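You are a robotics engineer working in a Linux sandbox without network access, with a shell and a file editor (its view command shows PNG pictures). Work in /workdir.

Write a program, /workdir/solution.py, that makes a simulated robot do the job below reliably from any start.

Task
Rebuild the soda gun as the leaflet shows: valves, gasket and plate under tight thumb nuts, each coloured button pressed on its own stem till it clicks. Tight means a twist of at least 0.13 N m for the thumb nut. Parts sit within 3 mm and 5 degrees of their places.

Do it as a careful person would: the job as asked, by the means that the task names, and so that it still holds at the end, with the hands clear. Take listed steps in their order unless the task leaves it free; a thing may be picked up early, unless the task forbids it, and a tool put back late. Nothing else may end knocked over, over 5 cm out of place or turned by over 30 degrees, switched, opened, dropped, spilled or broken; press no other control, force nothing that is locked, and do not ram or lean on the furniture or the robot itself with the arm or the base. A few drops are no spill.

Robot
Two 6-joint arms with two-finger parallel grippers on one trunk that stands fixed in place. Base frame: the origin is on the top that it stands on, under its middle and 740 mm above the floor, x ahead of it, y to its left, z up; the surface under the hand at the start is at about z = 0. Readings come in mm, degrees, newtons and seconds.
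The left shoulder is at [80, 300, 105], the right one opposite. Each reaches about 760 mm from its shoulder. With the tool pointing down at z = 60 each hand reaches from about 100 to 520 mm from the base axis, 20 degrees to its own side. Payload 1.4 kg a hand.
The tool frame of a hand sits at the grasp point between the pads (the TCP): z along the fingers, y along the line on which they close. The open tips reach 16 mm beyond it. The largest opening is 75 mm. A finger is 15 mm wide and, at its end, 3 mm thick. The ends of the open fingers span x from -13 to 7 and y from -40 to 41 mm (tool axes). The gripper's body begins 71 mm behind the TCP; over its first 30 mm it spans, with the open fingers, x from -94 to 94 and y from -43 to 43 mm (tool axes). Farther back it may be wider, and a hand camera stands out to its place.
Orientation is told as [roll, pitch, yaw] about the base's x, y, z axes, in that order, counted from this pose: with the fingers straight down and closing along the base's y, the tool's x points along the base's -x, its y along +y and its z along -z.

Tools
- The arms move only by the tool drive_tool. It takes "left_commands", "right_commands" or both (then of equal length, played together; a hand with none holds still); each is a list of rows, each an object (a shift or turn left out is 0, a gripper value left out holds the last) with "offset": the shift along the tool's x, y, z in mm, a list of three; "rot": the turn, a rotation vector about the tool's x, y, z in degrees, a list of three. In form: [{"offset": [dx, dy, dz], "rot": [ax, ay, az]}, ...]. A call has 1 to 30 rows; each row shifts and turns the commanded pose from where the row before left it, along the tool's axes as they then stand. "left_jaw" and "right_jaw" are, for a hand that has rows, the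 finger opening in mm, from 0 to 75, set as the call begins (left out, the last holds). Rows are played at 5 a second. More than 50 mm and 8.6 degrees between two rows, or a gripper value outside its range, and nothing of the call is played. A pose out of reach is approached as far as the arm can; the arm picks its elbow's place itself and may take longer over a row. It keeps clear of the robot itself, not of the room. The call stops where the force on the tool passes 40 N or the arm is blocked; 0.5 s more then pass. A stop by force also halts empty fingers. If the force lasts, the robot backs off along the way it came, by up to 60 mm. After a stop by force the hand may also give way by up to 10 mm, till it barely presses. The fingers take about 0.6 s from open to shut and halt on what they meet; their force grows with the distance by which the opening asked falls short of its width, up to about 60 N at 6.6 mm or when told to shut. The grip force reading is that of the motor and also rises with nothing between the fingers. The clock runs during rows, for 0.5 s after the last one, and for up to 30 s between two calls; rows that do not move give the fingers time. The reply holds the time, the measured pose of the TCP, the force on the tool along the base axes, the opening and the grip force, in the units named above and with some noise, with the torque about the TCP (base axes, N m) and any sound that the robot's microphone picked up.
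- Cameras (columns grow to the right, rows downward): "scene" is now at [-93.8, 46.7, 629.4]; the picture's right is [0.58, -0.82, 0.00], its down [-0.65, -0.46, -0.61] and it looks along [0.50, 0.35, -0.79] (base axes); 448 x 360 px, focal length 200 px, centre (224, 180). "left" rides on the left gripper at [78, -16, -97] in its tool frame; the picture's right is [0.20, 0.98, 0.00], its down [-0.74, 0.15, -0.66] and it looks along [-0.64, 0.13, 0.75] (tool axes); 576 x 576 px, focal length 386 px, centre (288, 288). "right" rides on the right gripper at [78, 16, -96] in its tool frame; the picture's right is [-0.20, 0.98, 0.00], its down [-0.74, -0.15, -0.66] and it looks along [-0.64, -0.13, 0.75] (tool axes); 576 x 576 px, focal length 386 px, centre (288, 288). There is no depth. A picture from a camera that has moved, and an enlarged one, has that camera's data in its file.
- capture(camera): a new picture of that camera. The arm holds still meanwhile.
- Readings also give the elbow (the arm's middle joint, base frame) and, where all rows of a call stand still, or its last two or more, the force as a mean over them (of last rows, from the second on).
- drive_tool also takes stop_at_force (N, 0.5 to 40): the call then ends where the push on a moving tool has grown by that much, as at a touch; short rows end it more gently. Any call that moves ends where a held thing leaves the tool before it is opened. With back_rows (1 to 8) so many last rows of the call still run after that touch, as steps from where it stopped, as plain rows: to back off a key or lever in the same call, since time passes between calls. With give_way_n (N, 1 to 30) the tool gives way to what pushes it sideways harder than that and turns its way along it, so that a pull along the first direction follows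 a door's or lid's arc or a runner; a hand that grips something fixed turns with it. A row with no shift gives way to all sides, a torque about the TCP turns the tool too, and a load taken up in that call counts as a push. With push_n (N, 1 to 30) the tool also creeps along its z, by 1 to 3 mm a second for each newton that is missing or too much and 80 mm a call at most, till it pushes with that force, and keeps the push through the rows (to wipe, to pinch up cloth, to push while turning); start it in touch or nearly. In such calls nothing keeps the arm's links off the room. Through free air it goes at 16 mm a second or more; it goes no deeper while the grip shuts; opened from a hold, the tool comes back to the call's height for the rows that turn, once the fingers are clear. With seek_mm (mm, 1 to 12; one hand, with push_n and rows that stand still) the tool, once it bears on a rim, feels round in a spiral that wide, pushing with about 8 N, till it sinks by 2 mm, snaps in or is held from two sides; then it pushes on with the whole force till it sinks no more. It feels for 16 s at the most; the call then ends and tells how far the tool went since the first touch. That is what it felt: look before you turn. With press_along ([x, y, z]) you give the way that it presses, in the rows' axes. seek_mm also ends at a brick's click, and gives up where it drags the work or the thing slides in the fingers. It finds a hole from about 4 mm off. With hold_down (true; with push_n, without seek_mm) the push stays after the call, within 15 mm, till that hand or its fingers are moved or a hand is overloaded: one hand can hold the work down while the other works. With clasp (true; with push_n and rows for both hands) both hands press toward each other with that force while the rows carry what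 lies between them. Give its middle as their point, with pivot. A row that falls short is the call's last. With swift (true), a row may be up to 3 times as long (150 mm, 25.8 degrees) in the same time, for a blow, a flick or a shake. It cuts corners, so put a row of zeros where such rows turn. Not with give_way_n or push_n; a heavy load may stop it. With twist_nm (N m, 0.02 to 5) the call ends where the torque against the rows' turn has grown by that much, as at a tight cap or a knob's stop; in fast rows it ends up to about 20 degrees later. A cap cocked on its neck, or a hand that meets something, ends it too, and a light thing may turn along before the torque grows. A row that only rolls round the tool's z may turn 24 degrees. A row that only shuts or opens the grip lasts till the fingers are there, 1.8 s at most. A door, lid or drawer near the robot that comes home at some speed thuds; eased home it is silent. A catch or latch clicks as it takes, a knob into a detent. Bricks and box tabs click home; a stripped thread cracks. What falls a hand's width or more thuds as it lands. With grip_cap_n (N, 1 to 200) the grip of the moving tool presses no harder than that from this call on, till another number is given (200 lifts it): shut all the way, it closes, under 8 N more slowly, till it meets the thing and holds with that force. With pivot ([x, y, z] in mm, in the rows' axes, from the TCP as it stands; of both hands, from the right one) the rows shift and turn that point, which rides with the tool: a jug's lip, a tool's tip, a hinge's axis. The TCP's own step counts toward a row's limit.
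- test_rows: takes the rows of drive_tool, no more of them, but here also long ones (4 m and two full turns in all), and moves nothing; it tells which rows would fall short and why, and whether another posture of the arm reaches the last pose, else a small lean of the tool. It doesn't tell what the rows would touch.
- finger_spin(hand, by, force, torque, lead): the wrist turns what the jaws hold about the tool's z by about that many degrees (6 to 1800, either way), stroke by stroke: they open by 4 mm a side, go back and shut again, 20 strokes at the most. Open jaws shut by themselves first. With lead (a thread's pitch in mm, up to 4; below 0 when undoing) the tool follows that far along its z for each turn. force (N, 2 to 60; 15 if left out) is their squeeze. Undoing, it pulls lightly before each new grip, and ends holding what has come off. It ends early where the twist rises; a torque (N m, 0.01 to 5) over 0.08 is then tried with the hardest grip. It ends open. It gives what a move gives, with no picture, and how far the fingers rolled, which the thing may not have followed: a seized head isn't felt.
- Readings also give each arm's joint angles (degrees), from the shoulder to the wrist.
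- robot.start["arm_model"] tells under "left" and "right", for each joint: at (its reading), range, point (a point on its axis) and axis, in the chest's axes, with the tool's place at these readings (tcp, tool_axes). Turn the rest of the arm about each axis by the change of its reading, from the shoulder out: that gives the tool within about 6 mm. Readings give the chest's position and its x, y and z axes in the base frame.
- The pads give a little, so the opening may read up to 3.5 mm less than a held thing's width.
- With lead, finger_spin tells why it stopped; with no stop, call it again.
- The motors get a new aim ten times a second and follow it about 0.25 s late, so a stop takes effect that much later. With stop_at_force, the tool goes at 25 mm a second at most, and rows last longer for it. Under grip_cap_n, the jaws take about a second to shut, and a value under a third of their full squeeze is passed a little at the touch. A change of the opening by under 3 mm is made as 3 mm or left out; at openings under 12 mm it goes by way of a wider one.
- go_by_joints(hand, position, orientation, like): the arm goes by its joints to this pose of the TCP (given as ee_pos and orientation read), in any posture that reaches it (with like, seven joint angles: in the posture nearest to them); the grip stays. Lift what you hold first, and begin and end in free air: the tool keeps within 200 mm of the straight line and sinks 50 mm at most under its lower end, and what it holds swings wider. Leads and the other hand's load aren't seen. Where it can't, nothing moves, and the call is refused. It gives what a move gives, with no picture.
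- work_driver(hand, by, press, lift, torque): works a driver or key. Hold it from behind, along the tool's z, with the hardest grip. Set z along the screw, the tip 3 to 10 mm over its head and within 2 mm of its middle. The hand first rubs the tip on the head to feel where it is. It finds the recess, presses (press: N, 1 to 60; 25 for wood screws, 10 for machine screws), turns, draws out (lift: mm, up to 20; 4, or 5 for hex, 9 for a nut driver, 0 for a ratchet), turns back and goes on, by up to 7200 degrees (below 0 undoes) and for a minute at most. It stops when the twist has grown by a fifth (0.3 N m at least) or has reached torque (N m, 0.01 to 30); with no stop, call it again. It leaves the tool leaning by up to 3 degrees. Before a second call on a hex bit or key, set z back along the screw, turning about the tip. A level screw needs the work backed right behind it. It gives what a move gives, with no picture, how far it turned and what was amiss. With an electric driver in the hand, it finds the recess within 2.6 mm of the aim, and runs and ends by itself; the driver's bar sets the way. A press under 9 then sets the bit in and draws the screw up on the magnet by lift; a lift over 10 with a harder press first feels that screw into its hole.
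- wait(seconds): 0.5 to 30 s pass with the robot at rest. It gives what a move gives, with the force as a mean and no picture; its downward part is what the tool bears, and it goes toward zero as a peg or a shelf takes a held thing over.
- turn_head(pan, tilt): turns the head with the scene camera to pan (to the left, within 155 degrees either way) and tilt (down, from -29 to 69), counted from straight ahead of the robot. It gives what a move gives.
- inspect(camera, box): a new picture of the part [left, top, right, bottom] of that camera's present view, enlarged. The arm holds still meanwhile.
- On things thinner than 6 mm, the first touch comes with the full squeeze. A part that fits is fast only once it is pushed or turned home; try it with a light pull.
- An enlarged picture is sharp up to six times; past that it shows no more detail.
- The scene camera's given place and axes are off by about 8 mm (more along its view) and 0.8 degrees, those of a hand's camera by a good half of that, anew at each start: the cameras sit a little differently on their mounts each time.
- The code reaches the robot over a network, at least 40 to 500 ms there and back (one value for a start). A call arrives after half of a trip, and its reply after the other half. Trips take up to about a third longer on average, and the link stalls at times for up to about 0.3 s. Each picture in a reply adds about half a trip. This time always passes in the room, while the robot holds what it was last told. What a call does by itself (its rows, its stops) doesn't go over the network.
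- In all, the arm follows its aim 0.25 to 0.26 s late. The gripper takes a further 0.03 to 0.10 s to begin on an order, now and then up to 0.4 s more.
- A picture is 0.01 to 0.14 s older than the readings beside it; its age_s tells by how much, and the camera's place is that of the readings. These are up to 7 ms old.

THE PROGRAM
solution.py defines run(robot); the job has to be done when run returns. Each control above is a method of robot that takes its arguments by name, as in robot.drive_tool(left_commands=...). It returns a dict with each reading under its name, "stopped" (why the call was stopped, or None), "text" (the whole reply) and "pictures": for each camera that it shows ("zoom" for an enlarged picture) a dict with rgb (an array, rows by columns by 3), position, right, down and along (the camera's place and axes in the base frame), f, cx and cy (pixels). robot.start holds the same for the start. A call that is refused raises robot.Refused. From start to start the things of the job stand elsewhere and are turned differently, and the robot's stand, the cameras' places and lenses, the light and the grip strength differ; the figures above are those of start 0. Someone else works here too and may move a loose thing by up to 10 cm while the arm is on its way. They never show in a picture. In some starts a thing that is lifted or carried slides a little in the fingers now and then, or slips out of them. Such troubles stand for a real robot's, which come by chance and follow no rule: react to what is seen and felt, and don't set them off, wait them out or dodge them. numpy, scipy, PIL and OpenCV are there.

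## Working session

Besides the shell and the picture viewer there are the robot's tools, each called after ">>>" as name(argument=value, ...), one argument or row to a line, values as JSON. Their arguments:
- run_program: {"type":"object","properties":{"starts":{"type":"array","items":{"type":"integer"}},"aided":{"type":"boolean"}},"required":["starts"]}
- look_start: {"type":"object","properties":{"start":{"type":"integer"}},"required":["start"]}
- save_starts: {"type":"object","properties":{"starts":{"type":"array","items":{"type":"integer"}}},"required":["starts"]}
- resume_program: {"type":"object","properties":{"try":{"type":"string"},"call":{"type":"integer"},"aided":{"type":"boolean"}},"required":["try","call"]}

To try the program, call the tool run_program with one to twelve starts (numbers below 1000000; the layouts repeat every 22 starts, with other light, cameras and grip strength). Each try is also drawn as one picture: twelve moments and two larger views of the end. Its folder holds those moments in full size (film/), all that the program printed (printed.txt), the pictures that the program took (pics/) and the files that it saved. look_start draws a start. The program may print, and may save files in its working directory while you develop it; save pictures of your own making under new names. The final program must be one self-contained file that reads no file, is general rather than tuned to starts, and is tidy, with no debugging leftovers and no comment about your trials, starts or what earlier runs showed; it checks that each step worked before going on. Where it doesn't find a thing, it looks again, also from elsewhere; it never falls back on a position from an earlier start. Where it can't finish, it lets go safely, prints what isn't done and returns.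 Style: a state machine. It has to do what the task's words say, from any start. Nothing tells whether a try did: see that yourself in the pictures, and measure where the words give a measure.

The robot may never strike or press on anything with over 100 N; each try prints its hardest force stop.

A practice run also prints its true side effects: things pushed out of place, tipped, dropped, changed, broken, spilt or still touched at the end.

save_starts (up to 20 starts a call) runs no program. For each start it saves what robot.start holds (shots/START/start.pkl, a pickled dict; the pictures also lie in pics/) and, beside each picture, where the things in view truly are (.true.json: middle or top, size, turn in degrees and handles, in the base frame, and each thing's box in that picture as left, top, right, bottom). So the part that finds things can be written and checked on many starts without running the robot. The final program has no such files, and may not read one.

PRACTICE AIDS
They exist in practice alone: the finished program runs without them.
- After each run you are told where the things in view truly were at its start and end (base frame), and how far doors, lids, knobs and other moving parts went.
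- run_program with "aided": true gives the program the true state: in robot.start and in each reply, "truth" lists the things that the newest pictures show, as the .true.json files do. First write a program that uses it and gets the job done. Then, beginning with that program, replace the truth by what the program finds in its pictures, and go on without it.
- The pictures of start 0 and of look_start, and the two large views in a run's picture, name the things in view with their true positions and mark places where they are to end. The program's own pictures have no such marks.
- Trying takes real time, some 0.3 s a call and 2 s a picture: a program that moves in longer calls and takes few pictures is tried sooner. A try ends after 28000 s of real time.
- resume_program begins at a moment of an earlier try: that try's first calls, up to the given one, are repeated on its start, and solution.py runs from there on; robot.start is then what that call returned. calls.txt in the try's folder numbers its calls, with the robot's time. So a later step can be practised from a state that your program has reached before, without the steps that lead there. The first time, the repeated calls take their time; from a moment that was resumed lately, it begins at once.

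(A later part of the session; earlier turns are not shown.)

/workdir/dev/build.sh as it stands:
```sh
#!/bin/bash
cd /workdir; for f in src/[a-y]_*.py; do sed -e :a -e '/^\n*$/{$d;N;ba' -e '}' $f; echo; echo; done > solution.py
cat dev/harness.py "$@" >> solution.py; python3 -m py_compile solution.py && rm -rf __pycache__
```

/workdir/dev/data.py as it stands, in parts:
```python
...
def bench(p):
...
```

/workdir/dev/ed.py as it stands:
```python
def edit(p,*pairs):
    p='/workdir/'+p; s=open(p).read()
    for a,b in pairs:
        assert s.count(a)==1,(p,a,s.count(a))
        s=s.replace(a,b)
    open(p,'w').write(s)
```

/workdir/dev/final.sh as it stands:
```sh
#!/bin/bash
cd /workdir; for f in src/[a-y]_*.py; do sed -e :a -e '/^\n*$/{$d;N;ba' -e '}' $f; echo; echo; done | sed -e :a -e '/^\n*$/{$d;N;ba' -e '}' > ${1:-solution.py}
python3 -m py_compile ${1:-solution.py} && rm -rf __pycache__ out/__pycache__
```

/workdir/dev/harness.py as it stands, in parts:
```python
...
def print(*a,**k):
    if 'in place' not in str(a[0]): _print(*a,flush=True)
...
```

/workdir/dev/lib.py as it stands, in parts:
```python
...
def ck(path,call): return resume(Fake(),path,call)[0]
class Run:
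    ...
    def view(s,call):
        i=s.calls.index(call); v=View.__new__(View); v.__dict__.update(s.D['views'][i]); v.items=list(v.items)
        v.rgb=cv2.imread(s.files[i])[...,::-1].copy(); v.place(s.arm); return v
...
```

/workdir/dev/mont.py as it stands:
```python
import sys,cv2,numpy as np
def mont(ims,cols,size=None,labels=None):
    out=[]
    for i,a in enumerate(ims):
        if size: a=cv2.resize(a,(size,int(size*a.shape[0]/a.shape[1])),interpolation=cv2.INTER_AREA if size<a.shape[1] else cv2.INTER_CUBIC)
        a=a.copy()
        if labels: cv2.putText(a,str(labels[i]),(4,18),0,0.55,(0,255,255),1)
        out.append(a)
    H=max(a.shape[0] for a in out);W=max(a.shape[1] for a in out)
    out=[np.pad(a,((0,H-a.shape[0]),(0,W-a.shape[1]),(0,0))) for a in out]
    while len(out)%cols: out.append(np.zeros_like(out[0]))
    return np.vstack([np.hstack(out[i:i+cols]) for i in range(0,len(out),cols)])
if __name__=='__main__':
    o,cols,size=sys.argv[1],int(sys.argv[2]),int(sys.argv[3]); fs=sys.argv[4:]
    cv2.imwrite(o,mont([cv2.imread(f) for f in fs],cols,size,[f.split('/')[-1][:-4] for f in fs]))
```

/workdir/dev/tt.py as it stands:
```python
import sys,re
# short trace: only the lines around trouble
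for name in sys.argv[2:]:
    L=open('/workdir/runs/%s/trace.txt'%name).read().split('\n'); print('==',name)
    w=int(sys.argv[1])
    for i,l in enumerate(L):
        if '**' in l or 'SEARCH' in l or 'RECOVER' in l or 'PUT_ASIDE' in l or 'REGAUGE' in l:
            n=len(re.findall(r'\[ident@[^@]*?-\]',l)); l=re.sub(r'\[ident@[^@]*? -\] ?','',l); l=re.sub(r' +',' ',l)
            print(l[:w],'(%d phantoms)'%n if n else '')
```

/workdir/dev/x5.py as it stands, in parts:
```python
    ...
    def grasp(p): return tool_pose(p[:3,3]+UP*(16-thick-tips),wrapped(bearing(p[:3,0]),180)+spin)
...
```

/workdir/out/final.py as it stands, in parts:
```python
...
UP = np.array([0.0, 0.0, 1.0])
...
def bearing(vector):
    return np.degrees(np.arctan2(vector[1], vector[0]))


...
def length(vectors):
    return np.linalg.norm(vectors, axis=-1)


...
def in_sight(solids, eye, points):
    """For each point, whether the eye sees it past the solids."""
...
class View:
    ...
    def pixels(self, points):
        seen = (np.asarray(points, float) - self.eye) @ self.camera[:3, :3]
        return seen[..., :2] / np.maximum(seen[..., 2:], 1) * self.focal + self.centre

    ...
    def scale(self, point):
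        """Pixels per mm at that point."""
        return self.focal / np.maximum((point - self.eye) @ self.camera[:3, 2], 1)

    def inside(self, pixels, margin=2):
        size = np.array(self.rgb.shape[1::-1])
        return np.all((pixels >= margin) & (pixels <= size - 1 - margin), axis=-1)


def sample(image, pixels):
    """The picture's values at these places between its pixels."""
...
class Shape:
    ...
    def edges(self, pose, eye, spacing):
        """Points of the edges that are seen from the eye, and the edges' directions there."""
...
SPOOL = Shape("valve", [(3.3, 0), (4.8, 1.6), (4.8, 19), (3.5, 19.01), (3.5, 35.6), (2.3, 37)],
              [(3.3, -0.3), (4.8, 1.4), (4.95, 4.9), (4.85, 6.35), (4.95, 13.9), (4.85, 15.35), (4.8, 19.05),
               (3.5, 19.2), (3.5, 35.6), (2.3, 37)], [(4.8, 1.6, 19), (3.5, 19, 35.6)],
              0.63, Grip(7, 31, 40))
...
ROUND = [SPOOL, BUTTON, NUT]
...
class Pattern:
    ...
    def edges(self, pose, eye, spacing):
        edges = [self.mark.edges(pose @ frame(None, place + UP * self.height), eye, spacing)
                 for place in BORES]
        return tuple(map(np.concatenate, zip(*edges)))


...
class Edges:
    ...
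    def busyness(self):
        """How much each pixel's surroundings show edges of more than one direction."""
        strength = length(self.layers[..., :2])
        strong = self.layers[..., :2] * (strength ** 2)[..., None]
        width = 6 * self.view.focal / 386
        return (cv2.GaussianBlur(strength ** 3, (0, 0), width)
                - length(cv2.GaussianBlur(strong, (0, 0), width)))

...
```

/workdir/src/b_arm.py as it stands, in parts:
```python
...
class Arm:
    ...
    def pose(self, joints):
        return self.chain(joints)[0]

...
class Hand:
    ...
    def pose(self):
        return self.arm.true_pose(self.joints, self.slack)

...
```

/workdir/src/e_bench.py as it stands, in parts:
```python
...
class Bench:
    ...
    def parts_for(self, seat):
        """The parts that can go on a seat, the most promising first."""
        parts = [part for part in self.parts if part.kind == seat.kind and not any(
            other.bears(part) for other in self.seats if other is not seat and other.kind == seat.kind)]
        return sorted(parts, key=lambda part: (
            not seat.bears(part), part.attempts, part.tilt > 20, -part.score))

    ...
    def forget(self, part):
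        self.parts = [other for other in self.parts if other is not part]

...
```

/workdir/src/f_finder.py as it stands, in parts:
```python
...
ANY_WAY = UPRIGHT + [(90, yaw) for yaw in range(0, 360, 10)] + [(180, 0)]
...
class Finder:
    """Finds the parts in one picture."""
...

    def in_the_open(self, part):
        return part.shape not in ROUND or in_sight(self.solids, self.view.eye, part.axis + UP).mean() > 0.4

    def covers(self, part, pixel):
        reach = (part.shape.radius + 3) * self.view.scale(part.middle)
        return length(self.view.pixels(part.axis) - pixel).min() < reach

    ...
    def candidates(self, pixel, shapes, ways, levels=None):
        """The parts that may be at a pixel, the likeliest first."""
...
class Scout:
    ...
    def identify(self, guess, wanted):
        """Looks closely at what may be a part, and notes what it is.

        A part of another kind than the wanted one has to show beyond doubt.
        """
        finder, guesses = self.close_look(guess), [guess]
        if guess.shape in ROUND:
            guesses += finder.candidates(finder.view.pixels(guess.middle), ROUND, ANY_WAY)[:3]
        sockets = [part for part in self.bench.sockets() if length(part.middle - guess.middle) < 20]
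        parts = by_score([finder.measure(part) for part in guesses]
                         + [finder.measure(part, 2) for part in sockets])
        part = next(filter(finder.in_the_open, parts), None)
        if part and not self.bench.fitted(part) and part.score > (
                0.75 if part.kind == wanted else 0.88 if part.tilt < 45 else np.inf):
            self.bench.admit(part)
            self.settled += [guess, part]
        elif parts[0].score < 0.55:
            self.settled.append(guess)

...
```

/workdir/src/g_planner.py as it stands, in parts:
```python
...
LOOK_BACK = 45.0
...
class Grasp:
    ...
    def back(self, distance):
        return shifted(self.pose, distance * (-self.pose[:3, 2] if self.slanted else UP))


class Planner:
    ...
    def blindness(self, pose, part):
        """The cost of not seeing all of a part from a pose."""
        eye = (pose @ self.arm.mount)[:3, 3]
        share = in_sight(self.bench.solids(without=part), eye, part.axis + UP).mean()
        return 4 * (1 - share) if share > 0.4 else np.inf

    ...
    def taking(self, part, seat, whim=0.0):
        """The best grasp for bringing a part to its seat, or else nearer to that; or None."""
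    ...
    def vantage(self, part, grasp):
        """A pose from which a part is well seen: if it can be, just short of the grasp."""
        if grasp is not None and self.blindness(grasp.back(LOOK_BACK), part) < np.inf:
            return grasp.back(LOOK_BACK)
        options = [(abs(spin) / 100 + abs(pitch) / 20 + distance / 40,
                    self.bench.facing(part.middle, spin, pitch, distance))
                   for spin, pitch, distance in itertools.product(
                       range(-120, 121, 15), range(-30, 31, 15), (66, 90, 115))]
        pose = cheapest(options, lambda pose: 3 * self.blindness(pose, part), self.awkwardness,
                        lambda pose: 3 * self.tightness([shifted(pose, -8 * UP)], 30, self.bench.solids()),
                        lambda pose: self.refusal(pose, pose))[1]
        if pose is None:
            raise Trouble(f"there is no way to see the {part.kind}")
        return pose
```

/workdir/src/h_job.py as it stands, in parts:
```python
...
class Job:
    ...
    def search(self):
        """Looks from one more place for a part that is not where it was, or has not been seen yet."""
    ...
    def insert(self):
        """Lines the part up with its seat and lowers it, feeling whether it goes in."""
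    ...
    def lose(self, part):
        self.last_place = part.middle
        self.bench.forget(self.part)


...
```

View /workdir/out/a.png

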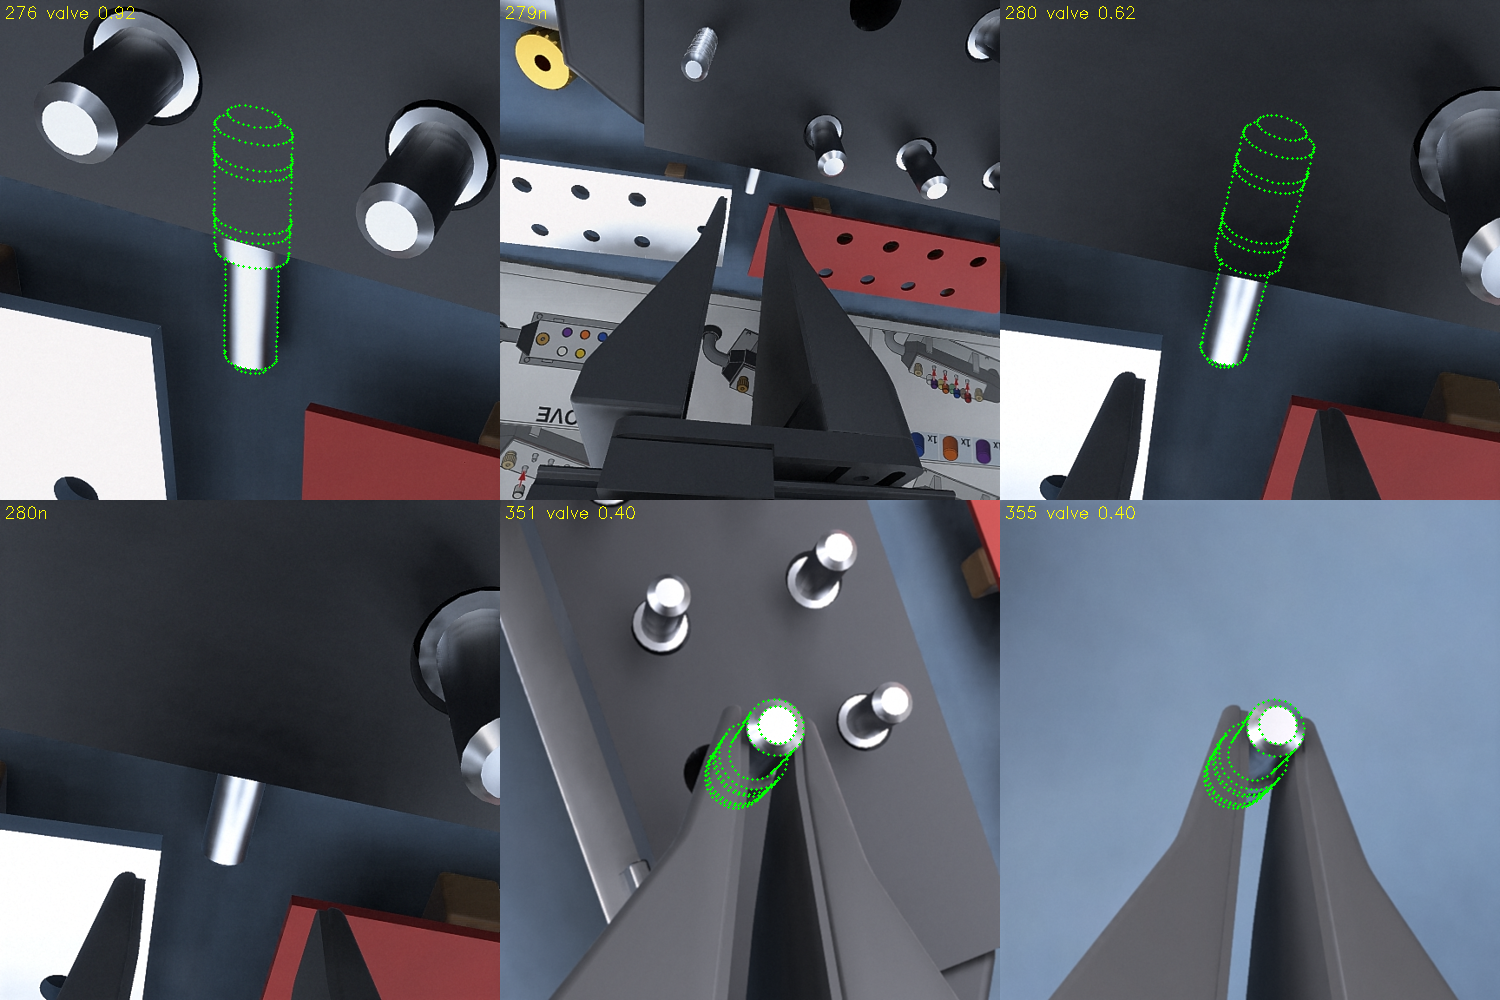

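```bash
cd /workdir; cat > dev/t38.py <<'E'
import sys; sys.path.insert(0,'/workdir/dev')
from lib import *
np.set_printoptions(precision=1)
name=sys.argv[1]; R=Run(name); job=ck(name,int(sys.argv[2])); b=job.bench
p=[q for q in b.parts if q.lying][0]; b.forget(p); print(p.middle,p.pose[:3,2])
S=Finder(b,R.view(R.calls[0])).solids
for d in R.D['views']:
    if d['focal']>450 or d['call']>int(sys.argv[3]): continue
    v=R.view(d['call'])
    if not v.inside(v.pixels(p.axis)).all() or v.scale(p.middle)<0.9: continue
    share=in_sight(S,v.eye,p.axis+UP).mean()
    if share<0.3: continue
    f=Finder(b,v); free=sample(f.edges.free,v.pixels(p.axis)).mean()
    sc=f.edges.search(SPOOL,p.pose,3)[1]
    px=v.pixels(p.axis); busy=sample(f.edges.busyness(),px).max()
    spots=[s for s in f.spots(lambda:[]) if f.covers(p,s)]
    c=[(round(q.score,2),round(q.tilt),round(length(q.middle-p.middle))) for s in spots for q in f.candidates(s,[SPOOL],ANY_WAY)[:1]]
    print(d['call'],v.eye.round(),'share %.2f free %.2f scale %.1f score %.2f busy %.2f'%(share,free,v.scale(p.middle),sc,busy),len(spots),c)
E
OMP_NUM_THREADS=1 python3 dev/t38.py 033_start61 276 800
```

```text
[371.8 230.5   4.8] [ 1.  0. -0.]
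4 [284. 281. 242.] share 0.86 free 1.00 scale 1.7 score 0.86 busy 0.46 4 [(0.97, 90, 2), (0.64, 180, 24), (1.0, 90, 2), (0.41, 90, 16)]
6 [253. 194. 233.] share 0.57 free 1.00 scale 1.5 score 0.90 busy 0.37 2 [(0.98, 90, 0), (0.53, 90, 18)]
53 [401. 282. 226.] share 1.00 free 1.00 scale 1.9 score 0.74 busy 0.54 5 [(0.74, 90, 1), (0.43, 90, 22)]
56 [380. 462. 225.] share 1.00 free 0.00 scale 1.3 score 0.00 busy 0.00 0 []
60 [446. 184. 231.] share 1.00 free 1.00 scale 1.8 score 0.74 busy 0.52 4 [(0.73, 90, 1), (0.38, 90, 13), (0.41, 90, 17)]
65 [306. 341. 221.] share 1.00 free 1.00 scale 1.6 score 0.81 busy 0.45 3 [(0.48, 0, 18), (0.81, 90, 0), (0.44, 90, 17)]
67 [290. 292. 236.] share 0.86 free 1.00 scale 1.5 score 0.83 busy 0.52 3 [(0.9, 90, 2), (0.5, 90, 11), (0.41, 90, 24)]
71 [264. 272. 229.] share 0.57 free 1.00 scale 1.6 score 0.80 busy 0.36 2 [(0.9, 90, 1), (0.49, 90, 17)]
74 [323. 262. 240.] share 1.00 free 1.00 scale 1.9 score 0.80 busy 0.59 7 [(0.74, 90, 2), (0.42, 0, 14), (0.71, 90, 1), (0.79, 90, 1)]
275 [255. 300. 230.] share 0.57 free 1.00 scale 1.7 score 0.90 busy 0.33 2 [(0.9, 90, 0), (0.39, 90, 17)]
279 [288. 213. 153.] share 0.43 free 1.00 scale 2.3 score 0.85 busy 0.43 3 [(0.65, 90, 2), (0.75, 90, 9), (0.54, 90, 1)]
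282 [300. 386. 230.] share 1.00 free 0.00 scale 1.4 score 0.02 busy 0.04 0 []
295 [279. 282. 240.] share 0.86 free 1.00 scale 1.7 score 0.79 busy 0.40 3 [(0.99, 90, 1), (0.4, 90, 27), (0.81, 90, 3)]
322 [386. 454. 231.] share 1.00 free 1.00 scale 1.3 score 0.63 busy 0.45 3 [(0.43, 90, 11), (0.78, 90, 14), (0.71, 90, 5)]
340 [430. 173. 231.] share 1.00 free 1.00 scale 1.8 score 0.70 busy 0.57 4 [(0.7, 90, 1), (0.48, 90, 14), (0.64, 90, 1)]
354 [253. 197. 227.] share 0.57 free 1.00 scale 1.6 score 1.04 busy 0.35 2 [(0.89, 90, 0), (0.45, 90, 26)]
358 [409. 277. 227.] share 1.00 free 1.00 scale 2.0 score 0.81 busy 0.53 6 [(0.83, 90, 1), (0.53, 90, 20), (0.48, 90, 23), (0.76, 90, 1)]
404 [254. 333. 226.] share 0.57 free 1.00 scale 1.5 score 0.98 busy 0.47 4 [(1.01, 90, 0), (0.51, 90, 18)]
425 [325. 399. 225.] share 1.00 free 0.86 scale 1.4 score 0.71 busy 0.35 2 [(0.79, 90, 1)]
448 [280. 319. 236.] share 0.86 free 1.00 scale 1.6 score 0.85 busy 0.38 3 [(0.96, 90, 0), (0.46, 90, 18), (0.97, 90, 1)]
458 [242. 383. 227.] share 0.43 free 1.00 scale 1.6 score 0.96 busy 0.41 5 [(0.42, 90, 101), (0.6, 90, 19), (0.43, 90, 101), (0.76, 90, 1), (0.61, 90, 11)]
476 [403. 467. 228.] share 1.00 free 1.00 scale 1.2 score 0.60 busy 0.42 2 [(0.71, 90, 5)]
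500 [403. 183. 227.] share 1.00 free 1.00 scale 2.0 score 0.70 busy 0.51 7 [(0.7, 90, 1), (0.46, 90, 14), (0.41, 90, 18), (0.64, 90, 1)]
519 [266. 225. 227.] share 0.71 free 1.00 scale 1.7 score 0.85 busy 0.52 2 [(0.85, 90, 0), (0.45, 90, 18)]
523 [440. 273. 227.] share 1.00 free 1.00 scale 1.9 score 0.75 busy 0.51 4 [(0.43, 0, 16), (0.72, 90, 1), (0.44, 90, 22)]
606 [254. 347. 225.] share 0.57 free 1.00 scale 1.5 score 0.97 busy 0.46 3 [(1.0, 90, 0), (0.5, 90, 17)]
645 [248. 233. 236.] share 0.57 free 1.00 scale 1.8 score 0.79 busy 0.29 2 [(0.75, 90, 1), (0.47, 90, 6)]
686 [453. 184. 227.] share 1.00 free 1.00 scale 1.8 score 0.62 busy 0.53 3 [(0.36, 180, 25), (0.6, 90, 0), (0.4, 90, 13)]
704 [265. 135. 226.] share 0.71 free 0.43 scale 1.5 score 0.19 busy 0.02 0 []
763 [314.  38. 214.] share 1.00 free 1.00 scale 1.6 score 0.71 busy 0.45 6 [(0.62, 90, 0), (0.54, 90, 17), (0.54, 90, 18), (0.44, 90, 22)]
```

```bash
cd /workdir/dev; cat > /tmp/e5.py <<'E'
from ed import edit
edit('src/g_planner.py',
("""        if grasp is not None and self.blindness(grasp.back(LOOK_BACK), part) < np.inf:
""","""        if grasp is not None and self.blindness(grasp.back(LOOK_BACK), part) < (1.5 if part.lying else np.inf):
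""".replace("        if grasp is not None and self.blindness(grasp.back(LOOK_BACK), part) < (1.5 if part.lying else np.inf):","        bearable = 1.5 if part.lying else np.inf\n        if grasp is not None and self.blindness(grasp.back(LOOK_BACK), part) < bearable:")))
edit('src/f_finder.py',
("""    def in_the_open(self, part):
        return part.shape not in ROUND or in_sight(self.solids, self.view.eye, part.axis + UP).mean() > 0.4
""","""    def in_the_open(self, part, share=0.4):
        return part.shape not in ROUND or in_sight(self.solids, self.view.eye, part.axis + UP).mean() > share
"""),
("""        elif parts[0].score < 0.55:
""","""        elif parts[0].score < 0.55 and finder.in_the_open(guess, 0.8):
"""))
edit('src/h_job.py',
("""        self.last_place = part.middle
        self.bench.forget(self.part)
""","""        self.last_place, self.tour = part.middle, None
        self.bench.forget(part)
"""))
E
PYTHONPATH=. python3 /tmp/e5.py; cd ..; cat > dev/t39.py <<'E'
import sys; sys.path.insert(0,'/workdir/dev')
from lib import *
np.set_printoptions(precision=1)
job=ck('033_start61',276); pl=job.planner; p=job.bench.parts_for(job.seat)[0]
g=pl.taking(p,job.seat); v=pl.vantage(p,g); print(NOTES[-1],v[:3,3],bearing(v[:3,1])-90,v[:3,2],pl.blindness(v,p),(v@pl.arm.mount)[:3,3])
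E
OMP_NUM_THREADS=1 python3 dev/t39.py; python3 dev/tt.py 500 033_start41 033_start35 033_start37 033_start38 033_start50 033_start24 033_start40 033_start34| cut -c1-520
```

```text
grasp y13 p-4 r0 a19 o19 [394.4 230.6  70.8] -12.529907054503639 [ 0.  0. -1.] 0.0 [321.2 231.1 163.1]
== 033_start41
 CHOOSE:78 APPROACH:78 [grasp y-90 p0 r0 a0 o19] AIM:81 [confirm@83 1.34 [245. 319. 18.] [ 0.8 -0.6 -0. ] t0] TAKE:83 CARRY:90 GAUGE:92 [gauge@93 0.99 [ 0.5 -0. 0.2] lean -0.1->0.3] INSERT:93 [rim@94 1.11 [ 0.6 -0.2 0. ]] ** the valve has not gone in 
 RECOVER:100 [down [-0.9 -0.3 18.9] od 13 F[1.1, 0.7, 8.7]] CARRY:102 GAUGE:104 [gauge@105 1.01 [ 0. -0. 0.1] lean 0.3->0.4] INSERT:105 [rim@106 1.13 [0.7 0.1 0. ]] [down [ 1.2 -0.5 -1.2] od 10 F[3.1, -0.3, 8.1]] CHECK:118 [seated@119 1.38 [ 0.4 -0.5 1. ] t0.5] 
== 033_start35
 CHOOSE:435 APPROACH:435 [grasp y15 p8 r0 a3 sl o32] AIM:437 [confirm@439 0.89 [390. 171. 10.] [-1.7 -0.1 0.1] t0] ** the thumb nut calls for another grasp 
 RECOVER:439 
== 033_start37
 CHOOSE:174 APPROACH:174 [grasp y0 p-8 r0 a0 o19] AIM:176 [confirm@178 1.40 [379. 611. 19.] [ 1. -0.3 0. ] t0] TAKE:178 CARRY:186 GAUGE:188 [gauge@189 1.10 [ 0.4 -0.1 -1.5] lean 8.1->8.0] INSERT:189 [rim@190 1.05 [ 0.6 -0.2 0. ]] ** the valve has not gone in 
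 RECOVER:196 [down [ 2.7 -0.3 19.6] od 14 F[2.5, -0.3, 10.4]] CARRY:198 GAUGE:200 [gauge@201 1.04 [ 0.3 -0. -0.3] lean 8.0->8.2] INSERT:201 [rim@202 1.09 [0.7 0.5 0.1]] [down [0.6 0.7 0. ] od 11 F[2.4, 0.2, 8.0]] CHECK:211 [seated@212 1.25 [ 0.8 0.9 -0.6] t0.6] 
== 033_start38
 CHOOSE:716 APPROACH:716 [grasp y45 p0 r0 a0 o27] AIM:719 [confirm@721 1.05 [166. 219. 7.] [ 0.7 -0. 0.1] t0 col -3/28] TAKE:721 CARRY:729 GAUGE:731 [gauge@732 0.75 [-0.2 -0.2 -0.2] lean 0.2->0.1] INSERT:732 [rim@733 1.08 [-0. 0.3 0. ]] ** the blue button has not gone in 
 RECOVER:740 [down [-1. 0.4 5.1] od 12 F[1.5, 0.4, 8.3]] CARRY:742 GAUGE:744 [gauge@745 0.78 [ 0. -0. -0.] lean 0.1->0.1] INSERT:745 [rim@746 1.15 [-0.2 -0.2 -0. ]] PRESS:754 [!755 heard: snap] [down [ 0.7 -0.3 -1.1] od 15 F[2.6, 1.3, 9.5]] CHECK:758 [seated@759 0.94 [ 0. -0.3 -0.1] t0.1] 
== 033_start50
 CHOOSE:603 APPROACH:603 [grasp y45 p16 r0 a0 sl o27] AIM:608 [confirm@610 0.96 [114. 241. 7.] [-0.4 0.5 0.1] t0 col -1/52] TAKE:610 CARRY:616 GAUGE:618 [gauge@619 0.76 [-0.9 -0.1 -0.9] lean -15.9->-15.7] INSERT:619 [rim@620 0.88 [-0.7 0.8 -0. ]] ** the green button has not gone in 
 RECOVER:626 [down [0.7 1.9 3.4] od 11 F[3.1, -2.9, 6.3]] CARRY:628 GAUGE:630 [gauge@631 0.77 [ 0.1 -0. -0.1] lean -15.7->-15.8] INSERT:631 [rim@632 0.26 [0. 0. 0.]] [settle@633 [-0.1 0.3 -2.8] in 7] PRESS:642 [!643 heard: snap] [down [ 0.6 1.1 -1.2] od 15 F[3.0, -3.7, 8.6]] CHECK:646 [seated@647 1.01 [-0.7 1. 0.5] t0.3] 
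== 033_start24
== 033_start40
== 033_start34
```

```bash
cd /workdir; dev/final.sh out/final.py; python3 dev/lint.py; dev/build.sh
```

```text
2162 lines; >100: 65 >110: 0 max 110
```

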